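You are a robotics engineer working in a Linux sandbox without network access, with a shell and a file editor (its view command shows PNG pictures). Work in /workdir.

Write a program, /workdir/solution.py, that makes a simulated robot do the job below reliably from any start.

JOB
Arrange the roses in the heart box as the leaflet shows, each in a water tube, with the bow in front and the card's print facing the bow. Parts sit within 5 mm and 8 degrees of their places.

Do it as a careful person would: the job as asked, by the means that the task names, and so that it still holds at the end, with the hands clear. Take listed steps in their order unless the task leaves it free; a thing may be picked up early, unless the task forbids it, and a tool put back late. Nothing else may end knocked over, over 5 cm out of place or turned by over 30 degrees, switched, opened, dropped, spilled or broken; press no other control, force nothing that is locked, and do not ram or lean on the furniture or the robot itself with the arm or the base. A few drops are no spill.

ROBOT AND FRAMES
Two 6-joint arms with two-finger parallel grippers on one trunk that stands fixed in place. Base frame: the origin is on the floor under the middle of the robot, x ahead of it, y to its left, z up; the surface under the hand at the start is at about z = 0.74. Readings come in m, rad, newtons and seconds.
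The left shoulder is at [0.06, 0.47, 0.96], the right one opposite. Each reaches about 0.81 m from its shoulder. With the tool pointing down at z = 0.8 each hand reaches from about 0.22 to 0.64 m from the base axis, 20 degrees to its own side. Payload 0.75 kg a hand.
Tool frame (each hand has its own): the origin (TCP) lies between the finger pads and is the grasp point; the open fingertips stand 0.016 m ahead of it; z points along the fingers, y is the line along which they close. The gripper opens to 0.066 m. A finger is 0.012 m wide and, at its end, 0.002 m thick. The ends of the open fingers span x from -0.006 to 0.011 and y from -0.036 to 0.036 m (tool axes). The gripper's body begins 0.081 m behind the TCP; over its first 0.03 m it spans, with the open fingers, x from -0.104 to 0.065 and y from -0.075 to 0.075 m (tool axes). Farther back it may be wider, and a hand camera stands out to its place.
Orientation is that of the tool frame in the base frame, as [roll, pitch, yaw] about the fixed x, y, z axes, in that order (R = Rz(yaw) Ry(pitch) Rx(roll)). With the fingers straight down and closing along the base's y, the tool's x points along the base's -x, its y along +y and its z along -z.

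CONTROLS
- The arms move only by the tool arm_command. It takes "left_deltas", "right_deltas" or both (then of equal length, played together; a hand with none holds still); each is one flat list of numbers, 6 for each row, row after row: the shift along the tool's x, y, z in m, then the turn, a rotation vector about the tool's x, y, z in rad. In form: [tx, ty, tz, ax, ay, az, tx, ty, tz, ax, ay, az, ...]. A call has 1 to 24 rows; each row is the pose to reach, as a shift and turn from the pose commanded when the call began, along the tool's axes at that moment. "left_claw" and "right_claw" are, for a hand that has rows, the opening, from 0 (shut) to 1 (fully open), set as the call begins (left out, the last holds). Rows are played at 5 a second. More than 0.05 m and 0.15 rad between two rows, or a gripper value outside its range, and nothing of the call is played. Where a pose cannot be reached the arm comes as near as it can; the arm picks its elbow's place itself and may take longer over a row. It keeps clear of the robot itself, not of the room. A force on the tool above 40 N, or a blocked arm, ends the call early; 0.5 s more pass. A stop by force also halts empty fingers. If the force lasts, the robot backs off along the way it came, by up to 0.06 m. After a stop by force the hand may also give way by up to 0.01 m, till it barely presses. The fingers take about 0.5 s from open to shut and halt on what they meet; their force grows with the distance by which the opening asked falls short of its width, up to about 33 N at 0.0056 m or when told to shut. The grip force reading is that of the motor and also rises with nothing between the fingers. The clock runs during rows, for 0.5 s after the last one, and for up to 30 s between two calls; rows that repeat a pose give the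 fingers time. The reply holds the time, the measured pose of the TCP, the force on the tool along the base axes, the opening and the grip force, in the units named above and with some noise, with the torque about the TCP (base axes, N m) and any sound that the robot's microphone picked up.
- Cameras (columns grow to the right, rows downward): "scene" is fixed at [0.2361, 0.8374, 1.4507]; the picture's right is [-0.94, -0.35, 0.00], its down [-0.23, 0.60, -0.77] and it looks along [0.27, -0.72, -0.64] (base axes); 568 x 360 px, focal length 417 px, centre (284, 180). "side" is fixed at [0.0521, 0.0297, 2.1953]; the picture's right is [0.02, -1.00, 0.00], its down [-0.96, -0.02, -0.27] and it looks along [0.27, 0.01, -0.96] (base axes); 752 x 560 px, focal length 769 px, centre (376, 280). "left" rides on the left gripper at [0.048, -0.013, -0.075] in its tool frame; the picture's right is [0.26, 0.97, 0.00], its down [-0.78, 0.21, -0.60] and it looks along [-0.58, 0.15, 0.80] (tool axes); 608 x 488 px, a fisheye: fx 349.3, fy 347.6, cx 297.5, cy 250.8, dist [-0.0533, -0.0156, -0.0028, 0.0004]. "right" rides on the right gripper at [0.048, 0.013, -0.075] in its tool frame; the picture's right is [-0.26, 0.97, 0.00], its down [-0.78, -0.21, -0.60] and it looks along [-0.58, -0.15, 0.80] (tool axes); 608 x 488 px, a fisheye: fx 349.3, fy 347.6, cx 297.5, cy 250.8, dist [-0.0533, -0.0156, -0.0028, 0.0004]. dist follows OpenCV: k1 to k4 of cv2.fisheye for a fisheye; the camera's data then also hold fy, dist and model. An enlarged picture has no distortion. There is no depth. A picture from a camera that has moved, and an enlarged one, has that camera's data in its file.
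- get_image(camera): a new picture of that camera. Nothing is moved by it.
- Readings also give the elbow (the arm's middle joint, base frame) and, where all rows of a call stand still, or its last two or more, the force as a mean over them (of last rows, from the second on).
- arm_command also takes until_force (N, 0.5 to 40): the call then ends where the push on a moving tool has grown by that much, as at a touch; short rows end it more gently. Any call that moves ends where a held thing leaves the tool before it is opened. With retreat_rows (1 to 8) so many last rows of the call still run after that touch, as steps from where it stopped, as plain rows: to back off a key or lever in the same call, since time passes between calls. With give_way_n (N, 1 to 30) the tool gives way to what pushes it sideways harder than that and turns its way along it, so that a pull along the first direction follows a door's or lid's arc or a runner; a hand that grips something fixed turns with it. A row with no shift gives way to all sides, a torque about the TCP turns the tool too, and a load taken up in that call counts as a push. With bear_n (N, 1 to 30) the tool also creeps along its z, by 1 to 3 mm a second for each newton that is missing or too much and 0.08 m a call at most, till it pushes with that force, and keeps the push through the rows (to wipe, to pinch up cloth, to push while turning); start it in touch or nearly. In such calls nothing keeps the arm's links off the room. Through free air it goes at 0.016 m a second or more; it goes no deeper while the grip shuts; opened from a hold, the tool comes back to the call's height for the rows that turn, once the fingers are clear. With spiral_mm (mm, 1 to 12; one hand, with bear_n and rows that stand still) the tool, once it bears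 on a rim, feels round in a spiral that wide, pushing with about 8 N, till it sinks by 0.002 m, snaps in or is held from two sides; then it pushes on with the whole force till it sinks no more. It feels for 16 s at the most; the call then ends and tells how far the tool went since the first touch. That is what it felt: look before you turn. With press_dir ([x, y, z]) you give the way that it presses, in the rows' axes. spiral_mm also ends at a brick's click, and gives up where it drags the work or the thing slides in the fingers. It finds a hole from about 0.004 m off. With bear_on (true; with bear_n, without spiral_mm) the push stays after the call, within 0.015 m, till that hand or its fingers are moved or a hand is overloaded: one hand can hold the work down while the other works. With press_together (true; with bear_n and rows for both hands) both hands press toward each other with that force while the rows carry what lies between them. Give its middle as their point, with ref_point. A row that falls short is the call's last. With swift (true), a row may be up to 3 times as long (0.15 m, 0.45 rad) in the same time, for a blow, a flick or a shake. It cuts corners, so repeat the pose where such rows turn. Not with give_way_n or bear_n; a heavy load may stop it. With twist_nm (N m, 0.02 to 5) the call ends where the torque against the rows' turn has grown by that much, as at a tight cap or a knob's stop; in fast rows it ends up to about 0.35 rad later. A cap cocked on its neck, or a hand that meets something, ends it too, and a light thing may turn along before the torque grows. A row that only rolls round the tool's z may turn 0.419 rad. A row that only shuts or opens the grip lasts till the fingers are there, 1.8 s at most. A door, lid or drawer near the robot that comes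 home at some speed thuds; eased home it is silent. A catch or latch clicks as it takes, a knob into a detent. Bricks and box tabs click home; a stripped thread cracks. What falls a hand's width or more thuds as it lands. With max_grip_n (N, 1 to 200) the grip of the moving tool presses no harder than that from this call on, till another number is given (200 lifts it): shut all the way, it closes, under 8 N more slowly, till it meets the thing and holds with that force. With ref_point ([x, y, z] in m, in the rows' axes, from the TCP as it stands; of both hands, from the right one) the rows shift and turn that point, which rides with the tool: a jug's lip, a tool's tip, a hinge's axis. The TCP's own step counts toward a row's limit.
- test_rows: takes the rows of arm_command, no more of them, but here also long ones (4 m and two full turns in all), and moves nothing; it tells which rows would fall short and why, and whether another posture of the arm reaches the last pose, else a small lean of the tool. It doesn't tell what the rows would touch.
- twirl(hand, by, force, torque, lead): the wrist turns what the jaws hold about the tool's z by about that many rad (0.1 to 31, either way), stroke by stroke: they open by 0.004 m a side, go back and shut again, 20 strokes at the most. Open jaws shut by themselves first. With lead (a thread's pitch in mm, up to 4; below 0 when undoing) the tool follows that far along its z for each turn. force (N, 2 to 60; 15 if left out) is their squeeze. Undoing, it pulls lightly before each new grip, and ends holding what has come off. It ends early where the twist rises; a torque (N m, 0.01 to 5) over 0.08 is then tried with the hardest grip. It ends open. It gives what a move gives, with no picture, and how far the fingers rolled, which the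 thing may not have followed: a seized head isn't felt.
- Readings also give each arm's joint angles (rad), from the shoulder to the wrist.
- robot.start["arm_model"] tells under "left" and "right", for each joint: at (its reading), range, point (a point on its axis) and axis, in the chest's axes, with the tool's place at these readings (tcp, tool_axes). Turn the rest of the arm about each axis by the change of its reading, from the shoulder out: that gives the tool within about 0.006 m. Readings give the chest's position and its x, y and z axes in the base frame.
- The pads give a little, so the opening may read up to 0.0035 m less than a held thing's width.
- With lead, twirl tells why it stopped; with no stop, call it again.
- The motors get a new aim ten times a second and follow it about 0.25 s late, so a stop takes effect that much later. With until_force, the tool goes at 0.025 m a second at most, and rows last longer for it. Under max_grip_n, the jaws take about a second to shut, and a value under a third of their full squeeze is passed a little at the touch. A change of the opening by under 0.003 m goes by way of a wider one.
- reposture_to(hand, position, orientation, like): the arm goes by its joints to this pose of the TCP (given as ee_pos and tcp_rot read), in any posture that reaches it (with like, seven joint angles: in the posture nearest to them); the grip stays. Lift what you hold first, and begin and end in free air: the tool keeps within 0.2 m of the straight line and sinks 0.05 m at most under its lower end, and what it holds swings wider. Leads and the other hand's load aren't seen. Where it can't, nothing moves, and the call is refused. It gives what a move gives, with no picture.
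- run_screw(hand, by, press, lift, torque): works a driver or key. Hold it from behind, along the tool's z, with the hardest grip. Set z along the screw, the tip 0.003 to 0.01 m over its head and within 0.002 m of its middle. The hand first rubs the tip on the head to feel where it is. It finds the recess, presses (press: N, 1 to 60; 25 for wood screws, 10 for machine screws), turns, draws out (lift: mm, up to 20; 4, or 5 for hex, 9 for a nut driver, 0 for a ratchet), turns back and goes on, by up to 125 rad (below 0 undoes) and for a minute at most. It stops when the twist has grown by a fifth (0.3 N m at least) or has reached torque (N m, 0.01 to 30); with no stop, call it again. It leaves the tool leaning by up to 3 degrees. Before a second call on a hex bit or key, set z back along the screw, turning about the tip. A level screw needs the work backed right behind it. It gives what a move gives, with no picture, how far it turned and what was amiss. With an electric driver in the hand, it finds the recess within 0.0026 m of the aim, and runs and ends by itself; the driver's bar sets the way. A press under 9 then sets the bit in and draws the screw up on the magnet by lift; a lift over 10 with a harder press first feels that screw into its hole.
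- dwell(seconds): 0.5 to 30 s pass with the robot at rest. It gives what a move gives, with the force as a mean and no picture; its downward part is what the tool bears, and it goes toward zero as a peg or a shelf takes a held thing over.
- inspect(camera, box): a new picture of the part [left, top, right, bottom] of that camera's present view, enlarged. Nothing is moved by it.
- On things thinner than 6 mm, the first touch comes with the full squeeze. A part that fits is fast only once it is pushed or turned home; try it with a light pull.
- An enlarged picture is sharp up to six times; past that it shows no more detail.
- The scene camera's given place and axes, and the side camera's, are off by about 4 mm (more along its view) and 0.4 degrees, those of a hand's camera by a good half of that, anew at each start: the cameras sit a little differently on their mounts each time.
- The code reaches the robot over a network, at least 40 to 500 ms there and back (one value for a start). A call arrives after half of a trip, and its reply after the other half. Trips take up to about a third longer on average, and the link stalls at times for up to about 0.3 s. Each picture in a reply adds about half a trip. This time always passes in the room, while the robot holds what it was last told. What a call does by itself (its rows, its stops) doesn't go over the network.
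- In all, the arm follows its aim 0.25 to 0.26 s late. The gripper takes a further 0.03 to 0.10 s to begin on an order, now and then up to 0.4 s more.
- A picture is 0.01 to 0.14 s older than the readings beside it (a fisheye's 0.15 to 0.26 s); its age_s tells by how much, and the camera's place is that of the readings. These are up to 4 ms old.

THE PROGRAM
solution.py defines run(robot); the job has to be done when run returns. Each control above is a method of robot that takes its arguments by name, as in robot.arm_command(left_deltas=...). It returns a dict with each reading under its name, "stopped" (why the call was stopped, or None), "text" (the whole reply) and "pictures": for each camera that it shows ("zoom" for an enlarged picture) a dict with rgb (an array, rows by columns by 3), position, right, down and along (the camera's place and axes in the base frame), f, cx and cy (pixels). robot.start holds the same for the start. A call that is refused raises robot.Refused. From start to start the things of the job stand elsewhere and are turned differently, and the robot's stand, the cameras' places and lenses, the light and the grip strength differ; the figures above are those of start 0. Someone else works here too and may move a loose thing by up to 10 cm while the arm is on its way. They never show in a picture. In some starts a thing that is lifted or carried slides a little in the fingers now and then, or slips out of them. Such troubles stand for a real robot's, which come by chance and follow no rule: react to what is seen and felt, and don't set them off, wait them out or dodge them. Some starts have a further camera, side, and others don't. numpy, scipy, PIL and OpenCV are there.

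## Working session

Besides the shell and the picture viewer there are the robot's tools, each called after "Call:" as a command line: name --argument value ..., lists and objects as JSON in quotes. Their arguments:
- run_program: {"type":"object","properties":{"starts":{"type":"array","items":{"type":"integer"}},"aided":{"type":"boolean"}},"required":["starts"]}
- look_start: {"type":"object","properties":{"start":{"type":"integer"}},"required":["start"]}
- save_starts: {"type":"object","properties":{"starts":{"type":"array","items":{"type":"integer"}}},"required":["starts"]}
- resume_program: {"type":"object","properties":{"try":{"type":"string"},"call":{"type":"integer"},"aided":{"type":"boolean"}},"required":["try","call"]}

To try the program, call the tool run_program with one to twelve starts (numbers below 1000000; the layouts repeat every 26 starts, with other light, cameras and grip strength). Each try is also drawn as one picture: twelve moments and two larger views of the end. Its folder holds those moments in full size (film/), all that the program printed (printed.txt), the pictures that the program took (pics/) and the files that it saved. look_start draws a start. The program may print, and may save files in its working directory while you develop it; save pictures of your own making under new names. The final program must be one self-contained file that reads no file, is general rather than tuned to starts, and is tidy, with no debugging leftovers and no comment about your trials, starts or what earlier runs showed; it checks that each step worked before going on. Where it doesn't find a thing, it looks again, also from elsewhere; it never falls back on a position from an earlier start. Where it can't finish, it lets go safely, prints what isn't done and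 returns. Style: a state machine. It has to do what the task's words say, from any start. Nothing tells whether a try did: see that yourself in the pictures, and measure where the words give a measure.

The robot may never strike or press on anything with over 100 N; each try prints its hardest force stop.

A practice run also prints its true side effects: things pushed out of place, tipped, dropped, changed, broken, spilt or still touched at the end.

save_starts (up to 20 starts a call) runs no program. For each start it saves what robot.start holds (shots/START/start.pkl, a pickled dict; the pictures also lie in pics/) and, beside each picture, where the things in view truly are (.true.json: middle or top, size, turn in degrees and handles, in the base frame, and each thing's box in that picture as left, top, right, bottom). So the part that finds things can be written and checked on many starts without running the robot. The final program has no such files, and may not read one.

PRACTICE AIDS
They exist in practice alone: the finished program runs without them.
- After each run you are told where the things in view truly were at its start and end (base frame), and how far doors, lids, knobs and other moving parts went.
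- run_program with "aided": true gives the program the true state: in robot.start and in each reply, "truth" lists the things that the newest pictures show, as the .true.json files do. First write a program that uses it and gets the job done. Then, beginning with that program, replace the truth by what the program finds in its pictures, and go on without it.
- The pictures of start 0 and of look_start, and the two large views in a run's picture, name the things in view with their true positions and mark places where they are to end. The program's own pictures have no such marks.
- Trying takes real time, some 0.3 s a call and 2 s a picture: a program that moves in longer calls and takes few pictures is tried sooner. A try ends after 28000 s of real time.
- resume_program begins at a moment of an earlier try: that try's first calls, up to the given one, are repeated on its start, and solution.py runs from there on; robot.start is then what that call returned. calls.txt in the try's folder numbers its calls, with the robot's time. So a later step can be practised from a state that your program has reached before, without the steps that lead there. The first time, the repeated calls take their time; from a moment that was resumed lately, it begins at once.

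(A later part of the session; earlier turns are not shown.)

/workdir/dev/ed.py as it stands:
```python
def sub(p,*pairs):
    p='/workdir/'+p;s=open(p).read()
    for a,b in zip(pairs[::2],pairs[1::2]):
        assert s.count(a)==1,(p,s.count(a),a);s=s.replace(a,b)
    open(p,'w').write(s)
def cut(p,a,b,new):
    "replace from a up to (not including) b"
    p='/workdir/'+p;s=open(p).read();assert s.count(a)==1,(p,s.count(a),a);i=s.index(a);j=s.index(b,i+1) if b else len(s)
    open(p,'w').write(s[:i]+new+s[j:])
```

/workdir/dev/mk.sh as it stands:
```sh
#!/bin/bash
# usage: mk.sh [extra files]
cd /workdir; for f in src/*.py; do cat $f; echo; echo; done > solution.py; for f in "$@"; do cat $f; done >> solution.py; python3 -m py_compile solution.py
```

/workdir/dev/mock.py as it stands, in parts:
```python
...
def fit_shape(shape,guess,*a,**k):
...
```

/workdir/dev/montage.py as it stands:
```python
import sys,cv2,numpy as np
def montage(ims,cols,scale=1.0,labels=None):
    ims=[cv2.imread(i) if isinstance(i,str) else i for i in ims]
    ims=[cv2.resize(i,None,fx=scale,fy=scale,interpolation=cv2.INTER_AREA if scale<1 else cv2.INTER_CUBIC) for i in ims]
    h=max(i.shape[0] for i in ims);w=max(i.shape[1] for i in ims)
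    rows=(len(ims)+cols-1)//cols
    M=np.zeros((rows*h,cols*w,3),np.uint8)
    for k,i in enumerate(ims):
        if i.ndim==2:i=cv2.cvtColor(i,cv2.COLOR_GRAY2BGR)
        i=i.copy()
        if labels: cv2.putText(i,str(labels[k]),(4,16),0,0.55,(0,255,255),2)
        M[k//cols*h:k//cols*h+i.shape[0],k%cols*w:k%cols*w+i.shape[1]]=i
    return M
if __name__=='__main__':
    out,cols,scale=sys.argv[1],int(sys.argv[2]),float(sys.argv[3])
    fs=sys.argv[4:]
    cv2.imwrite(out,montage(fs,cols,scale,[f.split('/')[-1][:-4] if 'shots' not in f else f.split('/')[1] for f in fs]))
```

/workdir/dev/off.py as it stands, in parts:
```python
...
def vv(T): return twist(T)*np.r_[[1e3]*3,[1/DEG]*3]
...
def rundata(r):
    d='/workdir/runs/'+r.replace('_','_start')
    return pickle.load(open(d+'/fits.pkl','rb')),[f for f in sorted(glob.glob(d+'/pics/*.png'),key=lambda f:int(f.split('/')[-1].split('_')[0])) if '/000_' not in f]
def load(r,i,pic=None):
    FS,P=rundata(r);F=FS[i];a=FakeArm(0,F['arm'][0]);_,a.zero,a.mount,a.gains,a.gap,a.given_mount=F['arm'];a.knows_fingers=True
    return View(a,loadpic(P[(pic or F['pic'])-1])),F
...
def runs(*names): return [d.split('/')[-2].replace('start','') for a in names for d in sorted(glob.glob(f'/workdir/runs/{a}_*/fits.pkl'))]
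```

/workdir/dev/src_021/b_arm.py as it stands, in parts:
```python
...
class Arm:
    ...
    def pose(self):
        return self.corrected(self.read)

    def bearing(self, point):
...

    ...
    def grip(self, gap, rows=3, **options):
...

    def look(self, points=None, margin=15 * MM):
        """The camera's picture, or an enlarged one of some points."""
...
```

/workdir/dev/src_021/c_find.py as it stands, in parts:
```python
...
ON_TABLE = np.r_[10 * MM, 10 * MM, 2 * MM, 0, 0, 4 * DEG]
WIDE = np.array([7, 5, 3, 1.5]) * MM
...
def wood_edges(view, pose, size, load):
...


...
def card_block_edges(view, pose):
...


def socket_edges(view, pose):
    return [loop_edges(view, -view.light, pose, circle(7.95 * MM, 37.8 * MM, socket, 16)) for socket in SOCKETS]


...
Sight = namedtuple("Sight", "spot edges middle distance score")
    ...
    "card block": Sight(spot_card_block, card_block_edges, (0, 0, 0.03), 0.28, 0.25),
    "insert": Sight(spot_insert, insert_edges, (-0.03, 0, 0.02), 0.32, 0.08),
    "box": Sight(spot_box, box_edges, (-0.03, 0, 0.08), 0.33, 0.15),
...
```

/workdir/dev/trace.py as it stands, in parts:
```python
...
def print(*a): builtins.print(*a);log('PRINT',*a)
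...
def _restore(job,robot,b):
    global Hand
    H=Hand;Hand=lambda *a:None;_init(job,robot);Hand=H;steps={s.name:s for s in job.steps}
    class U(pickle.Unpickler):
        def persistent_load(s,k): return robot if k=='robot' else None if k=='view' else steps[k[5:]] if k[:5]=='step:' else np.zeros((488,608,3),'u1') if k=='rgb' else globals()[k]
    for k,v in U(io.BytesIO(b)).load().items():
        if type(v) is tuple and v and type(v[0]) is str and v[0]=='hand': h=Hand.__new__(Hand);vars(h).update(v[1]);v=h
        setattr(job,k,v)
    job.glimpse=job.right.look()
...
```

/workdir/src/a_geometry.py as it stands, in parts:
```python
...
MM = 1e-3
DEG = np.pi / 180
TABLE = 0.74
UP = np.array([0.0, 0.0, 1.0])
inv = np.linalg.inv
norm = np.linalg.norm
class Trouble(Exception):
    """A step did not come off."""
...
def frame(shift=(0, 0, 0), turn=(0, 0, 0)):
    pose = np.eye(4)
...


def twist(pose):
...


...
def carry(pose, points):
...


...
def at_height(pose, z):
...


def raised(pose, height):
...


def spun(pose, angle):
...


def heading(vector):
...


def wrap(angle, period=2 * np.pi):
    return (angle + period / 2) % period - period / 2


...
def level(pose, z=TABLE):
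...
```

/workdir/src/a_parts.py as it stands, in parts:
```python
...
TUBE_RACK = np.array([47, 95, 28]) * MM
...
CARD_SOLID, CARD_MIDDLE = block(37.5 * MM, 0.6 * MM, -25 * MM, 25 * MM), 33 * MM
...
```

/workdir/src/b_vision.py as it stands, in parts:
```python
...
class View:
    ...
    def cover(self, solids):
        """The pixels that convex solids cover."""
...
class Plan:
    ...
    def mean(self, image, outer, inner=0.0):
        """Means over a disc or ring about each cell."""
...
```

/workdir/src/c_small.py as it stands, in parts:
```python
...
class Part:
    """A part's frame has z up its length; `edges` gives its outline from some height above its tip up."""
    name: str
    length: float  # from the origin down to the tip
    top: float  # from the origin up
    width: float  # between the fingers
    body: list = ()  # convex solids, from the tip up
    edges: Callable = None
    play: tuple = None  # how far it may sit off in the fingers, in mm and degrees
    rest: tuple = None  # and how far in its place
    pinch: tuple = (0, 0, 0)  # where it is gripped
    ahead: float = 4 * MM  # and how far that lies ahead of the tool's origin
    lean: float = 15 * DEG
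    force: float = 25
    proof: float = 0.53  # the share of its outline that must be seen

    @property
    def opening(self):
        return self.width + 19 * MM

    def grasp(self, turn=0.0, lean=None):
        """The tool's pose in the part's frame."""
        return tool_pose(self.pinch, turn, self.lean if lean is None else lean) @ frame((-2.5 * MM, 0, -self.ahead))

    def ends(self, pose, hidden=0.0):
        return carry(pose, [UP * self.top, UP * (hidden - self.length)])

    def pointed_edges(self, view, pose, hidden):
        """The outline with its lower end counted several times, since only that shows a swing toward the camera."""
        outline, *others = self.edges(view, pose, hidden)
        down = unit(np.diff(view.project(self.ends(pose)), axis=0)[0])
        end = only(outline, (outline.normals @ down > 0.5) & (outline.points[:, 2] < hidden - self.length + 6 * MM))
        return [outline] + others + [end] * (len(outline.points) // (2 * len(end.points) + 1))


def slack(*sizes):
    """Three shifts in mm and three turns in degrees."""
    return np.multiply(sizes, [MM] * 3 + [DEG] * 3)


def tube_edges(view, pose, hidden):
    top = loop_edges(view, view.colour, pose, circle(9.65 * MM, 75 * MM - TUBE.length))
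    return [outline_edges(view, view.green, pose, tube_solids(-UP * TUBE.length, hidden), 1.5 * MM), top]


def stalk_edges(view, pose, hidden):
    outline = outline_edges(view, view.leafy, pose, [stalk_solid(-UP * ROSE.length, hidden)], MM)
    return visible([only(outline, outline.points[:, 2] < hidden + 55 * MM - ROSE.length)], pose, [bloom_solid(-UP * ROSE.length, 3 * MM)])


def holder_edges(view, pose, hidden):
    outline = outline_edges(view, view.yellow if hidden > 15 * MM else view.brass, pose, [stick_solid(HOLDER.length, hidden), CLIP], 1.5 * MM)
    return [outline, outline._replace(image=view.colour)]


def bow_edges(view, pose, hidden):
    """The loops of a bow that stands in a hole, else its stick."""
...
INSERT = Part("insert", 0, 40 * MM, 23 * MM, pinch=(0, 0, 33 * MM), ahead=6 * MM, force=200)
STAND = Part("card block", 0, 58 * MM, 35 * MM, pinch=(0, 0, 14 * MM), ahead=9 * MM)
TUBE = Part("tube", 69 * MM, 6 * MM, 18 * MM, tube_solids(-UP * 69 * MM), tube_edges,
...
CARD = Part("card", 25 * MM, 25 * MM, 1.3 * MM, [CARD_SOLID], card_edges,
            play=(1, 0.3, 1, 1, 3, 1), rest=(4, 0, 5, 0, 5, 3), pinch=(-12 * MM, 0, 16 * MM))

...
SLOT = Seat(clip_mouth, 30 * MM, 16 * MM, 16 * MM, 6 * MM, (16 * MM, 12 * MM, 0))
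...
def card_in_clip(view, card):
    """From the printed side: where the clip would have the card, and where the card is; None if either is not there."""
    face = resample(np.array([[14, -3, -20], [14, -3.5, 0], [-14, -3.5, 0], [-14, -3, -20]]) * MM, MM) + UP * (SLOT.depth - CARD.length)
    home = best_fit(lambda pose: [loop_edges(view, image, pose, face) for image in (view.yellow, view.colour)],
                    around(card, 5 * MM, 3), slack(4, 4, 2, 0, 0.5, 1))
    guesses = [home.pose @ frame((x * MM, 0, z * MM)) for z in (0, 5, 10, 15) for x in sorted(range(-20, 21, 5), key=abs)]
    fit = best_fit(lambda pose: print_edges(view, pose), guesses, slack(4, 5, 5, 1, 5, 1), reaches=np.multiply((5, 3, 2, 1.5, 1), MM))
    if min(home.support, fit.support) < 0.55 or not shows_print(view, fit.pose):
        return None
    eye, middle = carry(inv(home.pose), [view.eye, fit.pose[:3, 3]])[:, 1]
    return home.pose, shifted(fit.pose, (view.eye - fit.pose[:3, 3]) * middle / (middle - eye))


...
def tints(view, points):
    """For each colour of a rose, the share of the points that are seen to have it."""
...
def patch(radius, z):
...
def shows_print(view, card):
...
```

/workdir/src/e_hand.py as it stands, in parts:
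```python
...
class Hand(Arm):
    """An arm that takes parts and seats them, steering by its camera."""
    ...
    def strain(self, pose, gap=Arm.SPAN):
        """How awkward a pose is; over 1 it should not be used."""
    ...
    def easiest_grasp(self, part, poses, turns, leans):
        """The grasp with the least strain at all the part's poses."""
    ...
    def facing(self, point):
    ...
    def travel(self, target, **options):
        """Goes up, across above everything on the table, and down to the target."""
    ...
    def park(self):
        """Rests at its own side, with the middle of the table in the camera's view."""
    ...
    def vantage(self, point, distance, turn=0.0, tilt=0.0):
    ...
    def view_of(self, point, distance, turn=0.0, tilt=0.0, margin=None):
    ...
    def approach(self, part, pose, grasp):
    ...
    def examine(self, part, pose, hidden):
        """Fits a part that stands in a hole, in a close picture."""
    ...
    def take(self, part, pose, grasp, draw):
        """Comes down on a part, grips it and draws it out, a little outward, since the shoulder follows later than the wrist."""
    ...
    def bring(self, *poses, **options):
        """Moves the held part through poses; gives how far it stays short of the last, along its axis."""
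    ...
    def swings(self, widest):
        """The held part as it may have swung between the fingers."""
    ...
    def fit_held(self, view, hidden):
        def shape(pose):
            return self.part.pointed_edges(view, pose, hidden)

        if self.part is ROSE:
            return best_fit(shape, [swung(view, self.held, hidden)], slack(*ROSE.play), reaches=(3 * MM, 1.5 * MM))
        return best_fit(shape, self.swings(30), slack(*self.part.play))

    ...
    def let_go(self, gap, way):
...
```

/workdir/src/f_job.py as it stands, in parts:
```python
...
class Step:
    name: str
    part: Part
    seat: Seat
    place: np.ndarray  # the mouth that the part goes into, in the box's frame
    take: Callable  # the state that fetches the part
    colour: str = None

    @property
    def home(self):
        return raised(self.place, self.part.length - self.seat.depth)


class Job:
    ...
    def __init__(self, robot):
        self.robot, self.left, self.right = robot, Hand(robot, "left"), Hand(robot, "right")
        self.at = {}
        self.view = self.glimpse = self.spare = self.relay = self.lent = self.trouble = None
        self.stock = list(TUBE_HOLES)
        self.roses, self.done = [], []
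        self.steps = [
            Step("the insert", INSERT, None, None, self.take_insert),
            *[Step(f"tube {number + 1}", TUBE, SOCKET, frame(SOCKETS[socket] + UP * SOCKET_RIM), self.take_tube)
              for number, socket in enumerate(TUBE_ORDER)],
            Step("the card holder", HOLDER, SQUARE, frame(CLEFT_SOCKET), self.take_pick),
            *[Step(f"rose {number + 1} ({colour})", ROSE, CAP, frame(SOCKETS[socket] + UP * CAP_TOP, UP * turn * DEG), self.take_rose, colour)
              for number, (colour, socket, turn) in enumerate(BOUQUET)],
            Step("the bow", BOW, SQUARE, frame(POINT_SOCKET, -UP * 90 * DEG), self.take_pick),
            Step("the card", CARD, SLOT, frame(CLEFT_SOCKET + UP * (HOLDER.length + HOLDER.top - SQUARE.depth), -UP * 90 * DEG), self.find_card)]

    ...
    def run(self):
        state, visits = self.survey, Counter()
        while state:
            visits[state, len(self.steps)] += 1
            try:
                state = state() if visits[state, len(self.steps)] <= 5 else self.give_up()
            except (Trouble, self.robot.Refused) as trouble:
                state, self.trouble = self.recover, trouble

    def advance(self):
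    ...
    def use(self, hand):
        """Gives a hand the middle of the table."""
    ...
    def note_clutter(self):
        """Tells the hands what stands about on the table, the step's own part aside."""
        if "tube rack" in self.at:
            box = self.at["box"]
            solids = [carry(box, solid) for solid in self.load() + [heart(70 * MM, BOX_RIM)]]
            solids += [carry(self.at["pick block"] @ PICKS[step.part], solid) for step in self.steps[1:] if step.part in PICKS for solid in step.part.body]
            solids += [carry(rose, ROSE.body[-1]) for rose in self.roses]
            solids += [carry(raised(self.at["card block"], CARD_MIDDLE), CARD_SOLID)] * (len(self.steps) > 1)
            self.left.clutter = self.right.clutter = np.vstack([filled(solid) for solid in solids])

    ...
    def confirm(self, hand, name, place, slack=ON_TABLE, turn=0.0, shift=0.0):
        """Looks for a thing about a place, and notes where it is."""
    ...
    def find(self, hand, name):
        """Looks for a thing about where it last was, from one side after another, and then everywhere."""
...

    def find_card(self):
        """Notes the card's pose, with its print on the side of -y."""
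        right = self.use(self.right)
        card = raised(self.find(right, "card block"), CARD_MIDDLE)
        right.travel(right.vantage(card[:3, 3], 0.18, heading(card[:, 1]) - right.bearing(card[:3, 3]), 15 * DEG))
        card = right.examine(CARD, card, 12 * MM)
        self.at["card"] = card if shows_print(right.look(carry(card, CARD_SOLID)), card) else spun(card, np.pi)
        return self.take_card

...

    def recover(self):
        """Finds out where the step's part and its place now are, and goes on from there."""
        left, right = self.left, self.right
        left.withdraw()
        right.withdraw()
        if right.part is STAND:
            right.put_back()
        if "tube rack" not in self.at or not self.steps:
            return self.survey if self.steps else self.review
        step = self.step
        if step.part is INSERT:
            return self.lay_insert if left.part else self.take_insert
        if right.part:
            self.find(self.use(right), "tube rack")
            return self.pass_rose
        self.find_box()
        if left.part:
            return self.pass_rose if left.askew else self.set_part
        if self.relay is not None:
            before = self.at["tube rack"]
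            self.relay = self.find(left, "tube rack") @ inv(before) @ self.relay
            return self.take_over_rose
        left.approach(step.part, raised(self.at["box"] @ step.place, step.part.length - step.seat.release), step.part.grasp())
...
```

View /workdir/runs/027_start11/film.png

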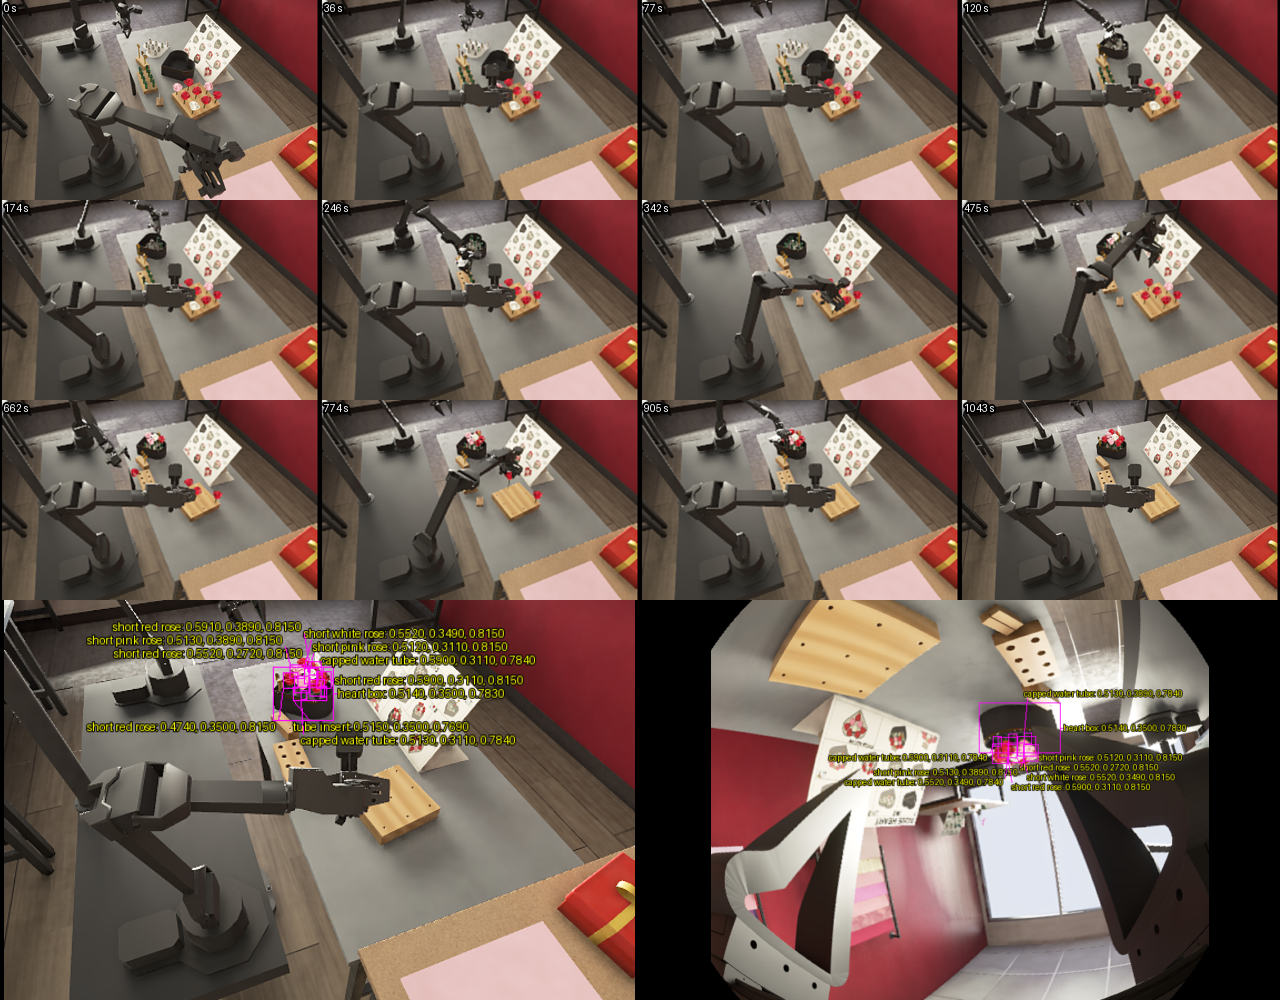

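```bash
cd /workdir && for f in runs/02*/log.txt; do grep -A3 -E "STATE (lend_stand|review)" $f | grep -E "grip" | tr '\n' ' ' | sed "s|^|$f |;s|\$|\n|"; done; python3 dev/fits.py 027_11:241,242,247,250,251,253,255,259 -w -s 400 -c 4
```

```text
runs/021_start214/log.txt     grip 39.3     grip 39.3 
runs/021_start217/log.txt     grip 39.4     grip 39.4 
runs/021_start218/log.txt     grip 39.3     grip 39.4 
runs/021_start219/log.txt     grip 39.0     grip 39.3 
runs/022_start224/log.txt     grip 38.9     grip 39.2 
runs/027_start11/log.txt     grip 39.3 
runs/027_start250/log.txt     grip 39.3     grip 39.3 
```

View /workdir/out/a.png

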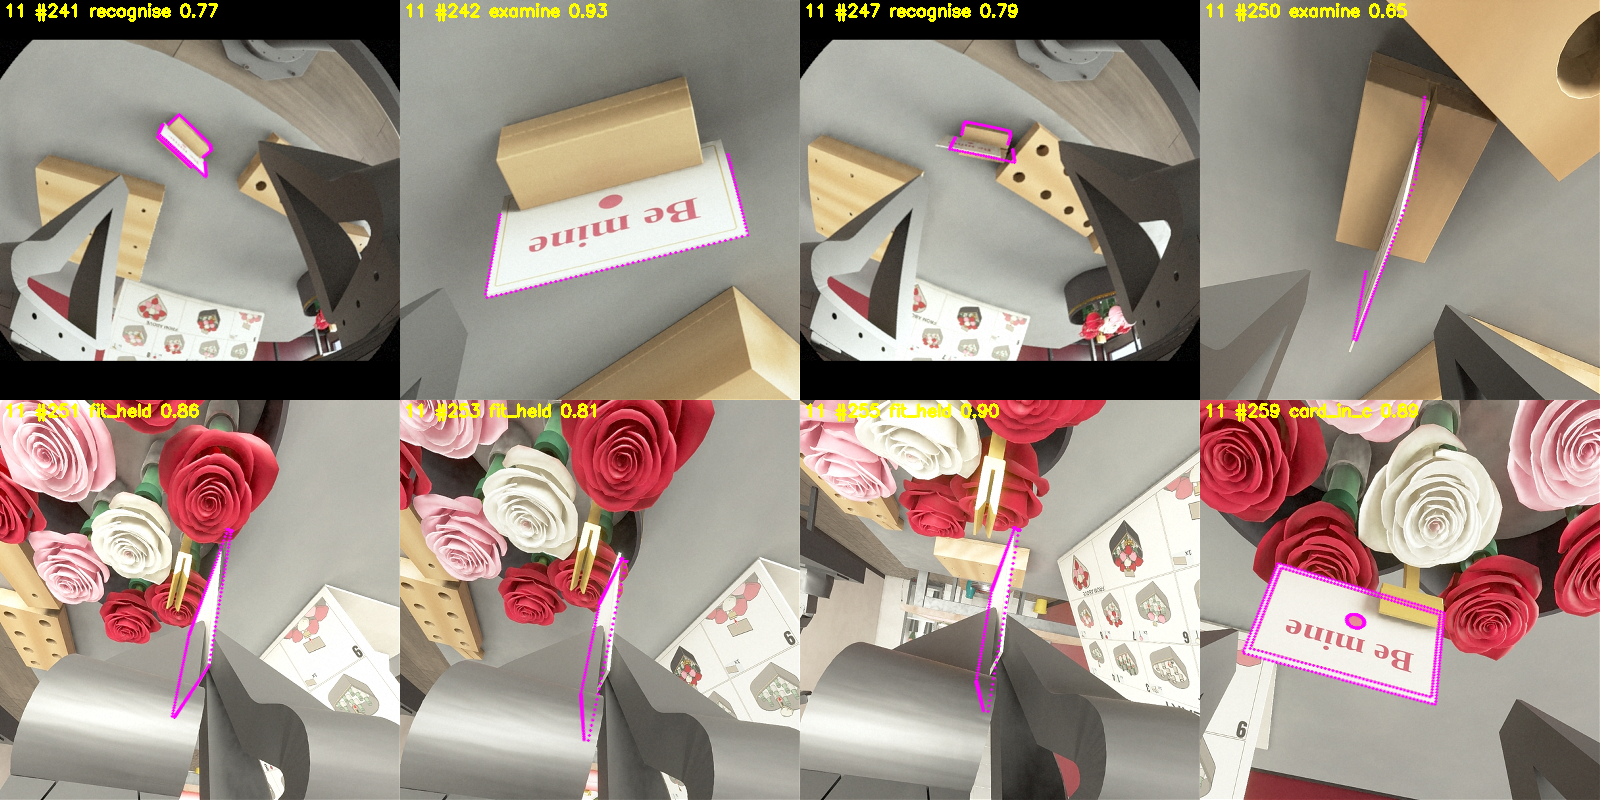

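```bash
cd /workdir && cat > dev/t69.py <<'E'
exec(open('/workdir/dev/off.py').read())
np.set_printoptions(precision=1)
def cardfits(r):
    FS,P=rundata(r);i0=[i for i,F in enumerate(FS) if F['state']=='take_card' and F['who']=='examine']
    if not i0: return
    i0=i0[-1];C=[i for i,F in enumerate(FS) if F['who']=='card_in_clip' and i>i0]
    return i0,[i for i in range(i0,C[0]) if FS[i]['who']=='fit_held'],[i for i in range(i0,C[0]) if FS[i]['who']=='find_mouth'],C
if __name__=='__main__':
  for r in runs('021','022','027'):
    if not cardfits(r): continue
    FS=rundata(r)[0];i0,H,M,C=cardfits(r);d=lambda i:vv(inv(FS[i]['guess'])@FS[i]['pose'])
    print(r,i0,'exam x %.1f y %.1f'%tuple(d(i0)[:2]),'held',[d(i)[[0,2,4]].round(1).tolist() for i in H[:-1]],'mouth x',[d(i)[0].round(1) for i in M],'clip x %.1f'%d(C[0])[0],'off %.1f'%vv(inv(FS[C[0]]['pose'])@FS[C[1]]['pose'])[0])
E
python3 dev/t69.py | sed 's/np.float64//g'
```

```text
021_212 247 exam x -0.8 y -0.1 held [[0.9, 0.1, -2.3]] mouth x [(3.2)] clip x -1.7 off 1.1
021_214 250 exam x -1.0 y 2.8 held [[-1.0, 0.1, 0.4]] mouth x [(1.1)] clip x -0.7 off -0.5
021_215 245 exam x 0.2 y 1.4 held [[1.7, 1.8, -0.4]] mouth x [(2.7)] clip x -0.2 off -1.8
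021_216 243 exam x 0.1 y 4.4 held [[-0.6, 0.3, -4.5]] mouth x [(0.3)] clip x 0.0 off 1.7
021_217 243 exam x 1.3 y 3.1 held [[-2.4, -0.3, -7.4]] mouth x [(3.7)] clip x -3.1 off -1.6
021_218 248 exam x -1.0 y 3.7 held [[-0.6, -0.1, 0.2]] mouth x [(-2.4)] clip x -2.3 off -1.4
021_219 262 exam x -3.6 y -4.8 held [[1.5, 1.0, -0.6]] mouth x [(3.5)] clip x 0.2 off 0.3
021_220 234 exam x -4.0 y 1.5 held [[2.4, 1.4, -1.4]] mouth x [(7.0)] clip x -2.2 off 4.1
021_221 238 exam x -4.9 y -2.6 held [[3.1, 3.4, 4.9]] mouth x [(5.3)] clip x -3.9 off 7.2
022_222 294 exam x -0.5 y 0.8 held [[1.3, 0.4, -3.9]] mouth x [(-0.4)] clip x -2.2 off -1.3
022_223 299 exam x -3.8 y -0.8 held [[0.4, 0.2, 0.1]] mouth x [(1.4)] clip x -3.7 off 0.4
022_224 299 exam x -0.1 y -2.5 held [[-2.8, -0.9, 10.1]] mouth x [(0.0)] clip x 1.5 off 9.0
022_225 294 exam x -7.0 y -1.2 held [[2.1, 1.7, 1.2]] mouth x [(7.0)] clip x -5.0 off 5.7
022_226 293 exam x 0.5 y 0.6 held [[1.9, 1.2, -5.7]] mouth x [(0.0)] clip x 0.8 off -2.7
022_227 290 exam x 0.3 y -1.8 held [[-2.8, -2.1, -0.4]] mouth x [(-5.5)] clip x 2.5 off 3.2
022_228 290 exam x 0.1 y -1.5 held [[-0.9, 0.7, -5.4]] mouth x [(0.5)] clip x -1.3 off -1.1
022_239 300 exam x 0.8 y 1.1 held [[0.6, 0.3, -1.5]] mouth x [(0.9)] clip x -0.2 off 3.2
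022_242 290 exam x 1.2 y 1.6 held [[1.8, -0.1, -2.6]] mouth x [(2.9)] clip x 0.0 off -0.2
022_246 271 exam x -1.8 y 1.9 held [[0.8, 0.6, 0.1]] mouth x [(3.5)] clip x -1.7 off 3.2
027_11 250 exam x -0.9 y -3.2 held [[1.6, -0.3, 7.9], [0.1, -0.8, 28.0], [0.0, -0.2, -5.0]] mouth x [(5.6), (-1.9), (3.1)] clip x -5.7 off 21.7
027_209 254 exam x 0.1 y 1.2 held [[0.4, 0.4, -1.7]] mouth x [(2.3)] clip x -3.1 off -2.2
027_250 262 exam x -1.9 y -3.6 held [[1.6, 1.0, -1.0]] mouth x [(2.8)] clip x 0.5 off -2.4
027_251 262 exam x -5.5 y 0.9 held [[1.2, 1.2, 0.6], [0.2, 0.3, 1.8]] mouth x [(3.8), (2.3)] clip x -5.0 off 5.3
027_252 259 exam x 2.8 y -1.8 held [[1.9, 1.1, -1.4]] mouth x [(2.0)] clip x 0.6 off -1.5
027_253 253 exam x -7.1 y -2.2 held [[2.2, 4.1, 8.4]] mouth x [(-6.3)] clip x 5.9 off 2.6
027_254 256 exam x -0.7 y 0.1 held [[1.2, 1.5, -1.2]] mouth x [(2.8)] clip x 0.9 off -1.4
027_255 254 exam x 1.6 y -2.6 held [[1.3, 1.3, -2.8]] mouth x [(2.9)] clip x -0.5 off -3.1
027_256 255 exam x -2.9 y 2.5 held [[-2.1, -0.8, 0.8]] mouth x [(1.6)] clip x -0.9 off 7.3
027_257 256 exam x 0.7 y -0.7 held [[1.0, 1.0, -8.2]] mouth x [(3.4)] clip x -1.3 off -2.4
```

```bash
cd /workdir && cat > dev/t70.py <<'E'
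exec(open('/workdir/dev/off.py').read())
S=[]
for r in runs('021','022','027'):
    FS=rundata(r)[0];I=[i for i,F in enumerate(FS) if F['who']=='recognise card block' and F['state']=='find_card']
    if I: S.append(load(r,max(I,key=lambda i:FS[i]['support'])))
for size in ([30,18,20],[30,20,20],[30,20,18],[31,20.5,19],[31,21,20],[30,20,22],[30.5,20.5,20]):
    CARD_BLOCK=np.array(size)*MM
    f=[fit_shape(lambda p:card_block_edges(v,p),level(F['pose']),ON_TABLE,WIDE) for v,F in S]
    s=[x.support for x in f];print(size,np.mean(s).round(2),np.min(s).round(2),np.mean([x.pose[2,3]-TABLE for x in f])/MM)
E
python3 dev/t70.py; for n in $(grep -ohE "^(def|class) \w+|^    def \w+|^[A-Z_]+(, [A-Z_]+)* =" src/*.py | sed -E 's/^ *(def|class) //; s/ =//; s/,//g'); do c=$(cat src/*.py | grep -ow "$n" | wc -l); [ $c -lt 2 ] && echo unused $n; done
```

```text
[30, 18, 20] 0.84 0.72 -0.12411024526225023
[30, 20, 20] 0.81 0.73 -0.04045024738820218
[30, 20, 18] 0.8 0.63 0.8439161860154559
[31, 20.5, 19] 0.76 0.56 -1.5345771082266333
[31, 21, 20] 0.74 0.53 -2.178813560692429
[30, 20, 22] 0.84 0.67 -1.4491333659586971
[30.5, 20.5, 20] 0.8 0.6 -1.9368814748219494
unused wrap
```

```bash
cd /workdir && rm -rf dev/src_027 && cp -r src dev/src_027 && cat > /tmp/e.py <<'E'
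exec(open('/workdir/dev/ed.py').read())
sub('src/c_small.py','''    rest: tuple = None  # and how far in its place
''','''    rest: tuple = None  # and how far in its place
    sway: int = 30  # the widest swing between the fingers that is looked for
''','58 * MM, 35 * MM, pinch','58 * MM, 39 * MM, pinch',
'play=(1, 0.3, 1, 1, 3, 1), rest=(4, 0, 5, 0, 5, 3), pinch','play=(1, 0.3, 1, 1, 0.5, 1), rest=(4, 5, 5, 1, 5, 2), sway=0, pinch',
'guesses, slack(4, 5, 5, 1, 5, 1), reaches','guesses, slack(*CARD.rest), reaches')
sub('src/e_hand.py','self.swings(30)','self.swings(self.part.sway)')
sub('src/c_find.py','''def socket_edges(''','''def bare_block_edges(view, pose):
    return wood_edges(view, pose, CARD_BLOCK, [])


def socket_edges(''','''    "insert": Sight(''','''    "bare block": Sight(spot_card_block, bare_block_edges, (0, 0, 0.01), 0.28, 0.25),
    "insert": Sight(''')
sub('src/f_job.py','self.relay = self.lent = self.trouble','self.relay = self.trouble',
'''  # the mouth that the part goes into, in the box's frame
''','''  # where the part goes; a mouth is given in the box's frame
''',
'''            visits[state, len(self.steps)] += 1
            try:
                state = state() if visits[state, len(self.steps)] <= 5''','''            visits[state, len(self.done)] += 1
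            try:
                state = state() if visits[state, len(self.done)] <= 5''',
'''CARD_SOLID)] * (len(self.steps) > 1)''','''CARD_SOLID) for step in self.steps[1:] if step.part is CARD]''',
'''        if step.part is INSERT:
            return self.lay_insert if left.part else self.take_insert
''','''        if step.part is INSERT:
            return self.lay_insert if left.part else self.take_insert
        if step.part is STAND:
            return self.check_stand
''')
cut('src/f_job.py','    def find_card(self):','    def recover(self):','''    @property
    def lent(self):
        return self.at["card block"][2, 3] > TABLE + TUBE_RACK[2] / 2

    def find_card(self):
        """Places the card block by its card, with the print on the side of -y."""
        if not self.lent:
            right = self.use(self.right)
            card = raised(self.find(right, "card block"), CARD_MIDDLE)
            right.travel(right.vantage(card[:3, 3], 0.18, heading(card[:, 1]) - right.bearing(card[:3, 3]), 15 * DEG))
            card = right.examine(CARD, card, 12 * MM)
            self.at["card block"] = level(card if shows_print(right.look(carry(card, CARD_SOLID)), card) else spun(card, np.pi))
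        return self.take_card

    def take_card(self):
        left, card = self.left, raised(self.at["card block"], CARD_MIDDLE)
        poses = [raised(card, 20 * MM), raised(self.at["box"] @ self.step.place, CARD.length + SLOT.hover)]
        grasp = left.easiest_grasp(CARD, poses, [0], range(15, 51, 5))
        if left.strain(poses[0] @ grasp, CARD.opening) > 0.8 and not self.lent:
            return self.lend_stand
        self.use(left).approach(CARD, card, grasp)
        left.take(CARD, left.examine(CARD, card, 12 * MM), grasp, 25 * MM)
        return self.set_part

    def lend_stand(self):
        """Stands the card with its block on the tube rack, where the left hand can take it with the print the right way."""
        if self.steps[-1].part is not STAND:
            self.steps.append(Step("putting the card block back", STAND, None, self.at["card block"], self.return_stand))
        places = [self.left.facing(carry(self.at["tube rack"], (0, y * MM, TUBE_RACK[2]))) for y in (-45, 0, 45)]
        self.carry_stand(min(places, key=lambda place: max(norm(place[:3, 3] - hand.shoulder) for hand in (self.left, self.right))))
        return self.take_card

    def carry_stand(self, end):
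        right, start = self.use(self.right), self.at["card block"]
        grasp = right.easiest_grasp(STAND, [start, end], (0, 180), range(0, 36, 5))
        right.travel(raised(start, 70 * MM) @ grasp, **right.opening(STAND.opening))
        right.take(STAND, start, grasp, 10 * MM)
        right.bring(at_height(start, TABLE + 45 * MM), at_height(end, TABLE + 45 * MM), raised(end, 10 * MM), speed=0.1)
        right.bring(raised(end, -MM), speed=0.02, free=False)
        self.at["card block"] = end
        right.let_go(STAND.opening, UP * 70 * MM)

    def return_stand(self):
        self.carry_stand(self.step.place)
        return self.check_stand

    def check_stand(self):
        place = self.step.place
        if self.confirm(self.use(self.right), "bare block", place):
            self.at["card block"] = alike(self.at["bare block"], heading(place[:, 0]))
        return self.advance() if abs(carry(self.at["card block"] - place, CARD_SOLID)).max() < 25 * MM else self.return_stand

    def review(self):
        """Looks the blooms over and clears the hands away."""
        left, box = self.use(self.left), self.at["box"]
        view = left.view_of(carry(box, (0.06, 0, 0.12)), 0.3)
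        view.clear *= 1 - view.cover(carry(box @ step.home, 1.25 * CARD_SOLID) for step in self.done if step.part is CARD)
        for step in self.done:
            shares = step.colour and tints(view, carry(box @ step.home, patch(12 * MM, 7 * MM)))
            if shares and shares[step.colour] < 0.4:
                print(f"Not done: {step.name} is no longer seen in its place.")
        left.park()

''')
sub('src/f_job.py','''card = raised(self.find(right, "card block"), CARD_MIDDLE)
''','''card = raised(alike(self.find(right, "card block"), -90 * DEG), CARD_MIDDLE)
''')
sub('src/a_geometry.py','''def wrap(angle, period=2 * np.pi):
    return (angle + period / 2) % period - period / 2
''','''def alike(pose, yaw):
    """Of a pose and the one turned half round, that which heads nearer to the yaw."""
    return pose if np.cos(heading(pose[:, 0]) - yaw) > 0 else spun(pose, np.pi)
''')
E
python3 /tmp/e.py; grep -n -B3 -A6 "def recover" src/f_job.py; cat dev/mock.py; grep -h -A4 "STATE find_card" runs/027*/log.txt | head -5; python3 - <<'E'
exec(open('/workdir/dev/off.py').read())
for r in runs('021','022','027'):
    F=[F for F in rundata(r)[0] if F['state']=='find_card' and F['who']=='examine']
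    if F: print(int(r[4:])%26,F[0]['pose'][:2,3],round(heading(F[0]['pose'][:,0])/DEG),end='; ')
E
```

```text
483-                print(f"Not done: {step.name} is no longer seen in its place.")
484-        left.park()
485-
486:    def recover(self):
487-        """Finds out where the step's part and its place now are, and goes on from there."""
488-        left, right = self.left, self.right
489-        left.withdraw()
490-        right.withdraw()
491-        if right.part is STAND:
492-            right.put_back()
"""mock.py [starts] : kinematic dry run; prints limit violations per state"""
exec(open('/workdir/dev/off.py').read())
import collections,time
np.set_printoptions(precision=2)
CARDS=[(207,127,0),(200,132,-30),(210,140,0),(200,132,30),(185,132,0),(205,114,0),(222,138,-40),(200,132,0),(202,130,10),(208,110,-10),(215,115,-15),(218,138,-10),(206,130,-20),(203,124,20),(187,136,-35),(204,121,-5),(207,120,0),(231,124,30),(198,126,10),(194,139,-35),(209,135,-10),(193,125,-25),(198,132,0),(207,131,-20),(210,135,15),(207,130,-15)]
def layout(s):
    T=json.load(open(f'/workdir/shots/{s}/pics/000_scene.true.json'))['things']
    for c in('side','left','right'):
        f=f'/workdir/shots/{s}/pics/000_{c}.true.json'
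        if os.path.exists(f): T+=[t for t in json.load(open(f))['things'] if not any(o['centre']==t['centre'] for o in T)]
    H=lambda n:next(flat(*t['centre'][:2],(t['yaw']+90)*DEG)@frame((.0365,0,0)) for t in T if t['name']==n)
    W=dict(box=H('heart box'),insert=H('tube insert'));b=carry(W['box'],(-.0365,0,0))
    tu=[t for t in T if 'water' in t['name']];yaw=(tu[0]['yaw']+90)*DEG;loc=carry(inv(flat(0,0,yaw)),[t['centre'] for t in tu])
    W['tubes']=W['tube rack']=level(flat(0,0,yaw)@frame((loc.min(0)+loc.max(0))/2))
    pk=np.array(sorted(t['centre'][:2] for t in T if 'pink' in t['name']));W['rose rack']=flat(*pk[0],heading(pk[1]-pk[0])+np.arctan(.5))@frame((.08,-.08,0))
    W['pick block']=flat(b[0]-.2,b[1]+.22,(s%3-1)*20*DEG);c=CARDS[s];W['card block']=flat(b[0]+.2-.003*c[1],b[1]+.42-.003*c[0],(c[2]-90)*DEG);W['roses']=list(carry(W['rose rack'],ROSE_HOLES[:8])[:,:2])
    return W
class Mock:
    class Refused(Exception): pass
    def __init__(m,s):
        m.start=pickle.load(open(f'/workdir/shots/{s}/start.pkl','rb'));m.P={h:readpose(m.start,h) for h in('left','right')};m.gap=dict(left=.066,right=.066);m.t=0;m.bad=collections.defaultdict(dict)
        m.M={h:inv(m.P[h])@camera_pose(m.start['pictures'][h]) for h in m.P}
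    def reply(m):
        r=dict(stopped=None,text='',time=m.t)
        for h,P in m.P.items(): r.update({h+'_ee_pos':P[:3,3],h+'_tcp_rot':Rotation.from_matrix(P[:3,:3]).as_euler('xyz'),h+'_finger_gap':m.gap[h]})
        return r
    def flag(m,k,v):
        if v>0: d=m.bad[STATE[0]];d[k]=round(max(d.get(k,0),float(v)),3)
    def arm_command(m,**k):
        for h in m.P:
            if h+'_deltas' not in k: continue
            a=getattr(m.job,h);P0=m.P[h];q0=a.joints(P0)
            for r in np.reshape(k[h+'_deltas'],(-1,6)):
                P=m.P[h]=P0@frame(r[:3],r[3:]);q=a.joints(P);m.t+=.2;n=h[0]
                m.flag(n+'reach',norm(a.wrist(P))-.596);m.flag(n+'q4lo',.35-q[4]);m.flag(n+'q4hi',q[4]-2.15);m.flag(n+'q5',abs(q[5])-2.95);m.flag(n+'q1',q[1]-1.21);m.flag(n+'jump',abs(q-q0).max()-.35);q0=q
                body=carry(P,np.array([[x,y,z] for x,w in((-.104,.023),(-.04,.075),(.04,.075),(.065,.03)) for y in(-w,w) for z in(-.081,-.111)]))
                m.flag(n+'low',.81-body[:,2].min())
            m.t+=.7
            if h+'_claw' in k:
                g=k[h+'_claw']*.066;f=sys._getframe()
                while f and f.f_code.co_name!='close_on': f=f.f_back
                m.gap[h]=f.f_locals['part'].width if f and g==0 else g
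        return m.reply()
    def reposture_to(m,hand,position,orientation,like): m.P[hand]=frame(position,Rotation.from_euler('xyz',orientation).as_rotvec());return m.reply()
    def dwell(m,seconds): return m.reply()
    def get_image(m,camera):
        p=dict(m.start['pictures'][camera]);C=m.P[camera]@m.M[camera];p.update(position=C[:3,3],right=C[:3,0],down=C[:3,1],along=C[:3,2]);m.t+=.3;return dict(pictures={camera:p,'zoom':p})
    def inspect(m,camera,box):
        assert 0<=box[0]<box[2]<=608 and 0<=box[1]<box[3]<=488,box
        return m.get_image(camera)
STATE=[None];IMS=[]
for _n in('colour','light','green','gold','rosy','warm','yellow','leafy'): setattr(View,_n,np.zeros((488,608),'f4'))
def fit_shape(shape,guess,*a,**k):
    E=shape(guess);n=sum(len(match_edges(e._replace(image=View.light),guess,.002,True)[2]) for e in E);tot=sum(len(e.points) for e in E)
    f=sys._getframe(1)
    if f.f_code.co_name=='best_fit': f=f.f_back
    if os.environ.get('DRAW') and os.environ['DRAW'] in STATE[0]+' '+f.f_code.co_name:
        v=E[-1].view;im=np.dstack([v.clear*120+60]*3).astype('u1')
        for e in E:
            if e.view is v:
                for p in v.project(carry(guess,e.points)): cv2.circle(im,tuple(int(x) for x in p),1,(0,0,255),-1)
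        cv2.putText(im,'%s %d/%d'%(f.f_code.co_name,n,tot),(10,30),0,.8,(0,255,0),2);IMS.append(im)
    f.f_code.co_name!='recheck' and M.flag('few '+f.f_code.co_name,max(22,.2*tot)-n);return Fit(guess,1,99,0)
def best_fit(shape,guesses,*a,**k): return fit_shape(shape,list(guesses)[0])
def recognise(view,name,*a,**k): return Fit(M.job.at['box'] if name=='box' and 'box' in M.job.at else W[name],1,99,0)
def learn_camera(a,v): a.knows_fingers=True
def learn_joints(*a): return np.zeros(3)
def tints(view,pts):
    d=norm(np.array(W['roses']+[(9,9)])-pts.mean(0)[:2],axis=1);return collections.defaultdict(lambda:d.min()<.03)
def stalk_enters(*a): return True
def swung(view,rose,h): return rose
def shows_rose(view,rose,colour,hid):
    d=norm(np.array(W['roses']+[(9,9)])-rose[:2,3],axis=1);M.flag('footout',.7-np.mean(sample(view.clear,view.project(carry(rose,patch(.007,hid-ROSE.length))))))
    if d.min()<.03: W['roses'].pop(d.argmin())
    return True
def shows_print(*a): return True
Arm.lags=lambda s,q:np.zeros((2,6))
if os.path.exists('/workdir/dev/mock_more.py'): exec(open('/workdir/dev/mock_more.py').read())
for s in map(int,sys.argv[1:] or range(26)):
    W=layout(s);M=Mock(s);job=M.job=Job(M);st=job.survey;t0=time.time()
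    while st: STATE[0]=st.__name__+(' '+job.step.part.name if st.__name__.endswith('part') else '');st=st();M.flag('lent',bool(job.lent) and STATE[0]=='lend_stand');[M.flag('lean',np.arccos(-h.hold[2,2]).round(2)*57.3*(not h.sees_tip or h.part is CARD)) for h in(job.left,job.right) if h.part]
    print(s,'t=%.0f cpu %.0f'%(M.t,time.time()-t0),dict(M.bad),flush=True)

if IMS:
    IMS=IMS[int(os.environ.get("FROM",0)):][:6];IMS+=[IMS[0]*0]*(-len(IMS)%3);cv2.imwrite('/workdir/out/a.png',cv2.resize(np.vstack([np.hstack(IMS[i:i+3]) for i in range(0,len(IMS),3)]),None,fx=.7,fy=.7,interpolation=cv2.INTER_AREA))
STATE find_card the card t=923 call 575 cpu 39 MB 272
    fit#240 recognise card block sup 0.50 n 78 [-1.3  0.3 -0.   0.   0.  -1.8]
    fit#241 recognise card block sup 0.77 n 141 [-0.4  0.4  0.3  0.   0.   0.2]
    fit#242 examine sup 0.93 n 103 [ 0.2 -0.4  0.   0.9  1.1  1.1]
STATE take_card the card t=933 call 581 cpu 39 MB 272
4 [ 0.34 -0.03] -115; 6 [ 0.31 -0.08] -126; 7 [ 0.35 -0.13] -106; 8 [ 0.35 -0.01] -82; 9 [ 0.31 -0.19] -101; 10 [ 0.35 -0.16] -105; 11 [ 0.4  -0.16] -108; 12 [ 0.43 -0.07] -104; 13 [ 0.37 -0.19] -78; 14 [ 0.3  -0.13] -122; 15 [ 0.33 -0.17] -83; 16 [ 0.3  -0.25] -88; 17 [ 0.42 -0.14] -65; 18 [ 0.29 -0.06] -71; 19 [ 0.27 -0.17] -118; 20 [ 0.3  -0.19] -100; 5 [ 0.4  -0.11] -92; 8 [ 0.35 -0.01] -82; 12 [ 0.43 -0.07] -106; 11 [ 0.4  -0.16] -108; 1 [ 0.36 -0.09] -110; 16 [ 0.31 -0.26] -92; 17 [ 0.42 -0.14] -64; 18 [ 0.29 -0.06] -71; 19 [ 0.28 -0.18] -118; 20 [ 0.3  -0.19] -99; 21 [ 0.32 -0.09] -113; 22 [ 0.35 -0.03] -89; 23 [ 0.31 -0.15] -106; 
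```

```bash
cd /workdir && sed -i 's/at_height(start, TABLE + 45 \* MM), at_height(end, TABLE + 45 \* MM)/at_height(start, TABLE + 50 * MM), at_height(end, TABLE + 50 * MM)/; s/CARD_SOLID)).max() < 25 \* MM/CARD_SOLID)).max() < 18 * MM/' src/f_job.py && sed -i "s/;W\['roses'\]=list/;W['bare block']=W['card block'];W['roses']=list/; s/M.flag('lent',bool(job.lent) and/M.flag('lent',/" dev/mock.py && python3 dev/mock.py 0 11 16 19 2>&1 | cut -c1-420; grep "STATE find_card" runs/027_start250/log.txt; cat dev/resume.py; cat dev/h3.py
```

```text
Not done: rose 1 (white) is no longer seen in its place.
Not done: rose 2 (pink) is no longer seen in its place.
Not done: rose 3 (pink) is no longer seen in its place.
Not done: rose 4 (red) is no longer seen in its place.
Not done: rose 5 (red) is no longer seen in its place.
Not done: rose 6 (red) is no longer seen in its place.
Not done: rose 7 (red) is no longer seen in its place.
Not done: rose 8 (red) is no longer seen in its place.
0 t=956 cpu 9 {'take_card': {'lean': 40.11}}
Not done: rose 1 (white) is no longer seen in its place.
Not done: rose 2 (pink) is no longer seen in its place.
Not done: rose 3 (pink) is no longer seen in its place.
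Not done: rose 4 (red) is no longer seen in its place.
Not done: rose 5 (red) is no longer seen in its place.
Not done: rose 6 (red) is no longer seen in its place.
Not done: rose 7 (red) is no longer seen in its place.
Not done: rose 8 (red) is no longer seen in its place.
11 t=1027 cpu 8 {'lay_insert': {'lq4lo': 0.001}, 'take_rose': {'lean': 26.931}, 'lend_stand': {'lent': 1.0}, 'take_card': {'rjump': 0.025, 'lean': 14.898}, 'return_stand': {'rjump': 0.025}}
Not done: rose 1 (white) is no longer seen in its place.
Not done: rose 2 (pink) is no longer seen in its place.
Not done: rose 3 (pink) is no longer seen in its place.
Not done: rose 4 (red) is no longer seen in its place.
Not done: rose 5 (red) is no longer seen in its place.
Not done: rose 6 (red) is no longer seen in its place.
Not done: rose 7 (red) is no longer seen in its place.
Not done: rose 8 (red) is no longer seen in its place.
16 t=922 cpu 8 {'lend_stand': {'lent': 1.0}, 'take_card': {'lean': 14.898}}
Not done: rose 1 (white) is no longer seen in its place.
Not done: rose 2 (pink) is no longer seen in its place.
Not done: rose 3 (pink) is no longer seen in its place.
Not done: rose 4 (red) is no longer seen in its place.
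Not done: rose 5 (red) is no longer seen in its place.
Not done: rose 6 (red) is no longer seen in its place.
Not done: rose 7 (red) is no longer seen in its place.
Not done: rose 8 (red) is no longer seen in its place.
19 t=927 cpu 7 {'lend_stand': {'lent': 1.0}, 'take_card': {'lean': 14.898}}
STATE find_card the card t=886 call 566 cpu 38 MB 273
"""resume.py RUN_START CALL [state] -> dev/_resume.py"""
import sys,pickle,base64,zlib
S=pickle.load(open('/workdir/runs/'+sys.argv[1].replace('_','_start',1)+'/states.pkl','rb'));c=int(sys.argv[2]);n,b=S[c]
if len(sys.argv)>3: n=sys.argv[3]
open('/workdir/dev/_resume.py','w').write(f'''
import base64,zlib
_S['call']={c}
Job.__init__=lambda s,r:_restore(s,r,zlib.decompress(base64.b64decode({base64.b64encode(zlib.compress(b))!r})))
Job.survey=Job.{n}
''')

# force the regrip paths and a believed move of the box
_sight=Hand.sight;_forced=set()
def _fs(s,mouth,seat,screens):
    key=(_S['job'].step.name[:6],s.name)
    if key in(('rose 2','left'),('rose 4','right'),('rose 7','left')) and key not in _forced:
        _forced.add(key);raise Trouble('forced')
    return _sight(s,mouth,seat,screens)
Hand.sight=_fs
_bhm=Job.box_has_moved
def _fb(s):
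    key=s.step.name[:6]
    if key in('tube 4','rose 6','the bo') and key not in _forced:
        _forced.add(key);s.at['box']=s.at['box']@flat(.05,.05*(-1)**len(_forced),.2,0);return True
    return _bhm(s)
Job.box_has_moved=_fb
_H3=HOOK
def HOOK(job,name,r):
    _S['job']=job;return _H3(job,name,r)
```

```bash
cd /workdir && sed -i 's/^        setattr(job,k,v)/        if k!="lent": setattr(job,k,v)/' dev/trace.py && cat > dev/h4.py <<'E'

# let the card block go half way, once on each carry
_bring=Hand.bring;_dropped=set()
def _db(s,*P,**k):
    if s.part is STAND and len(P)==3 and _S['state'] not in _dropped:
        _dropped.add(_S['state']);f=.25 if _S['state']=='lend_stand' else .75
        _bring(s,P[0],P[0]@frame(*np.split(f*twist(inv(P[0])@P[1]),2)),**k);s.part=None;s.grip(.06);raise Trouble('let go for a test')
    return _bring(s,*P,**k)
Hand.bring=_db
E
python3 dev/resume.py 027_250 566 && dev/mk.sh dev/trace.py dev/h4.py dev/_resume.py
```

```text
(no output)
```

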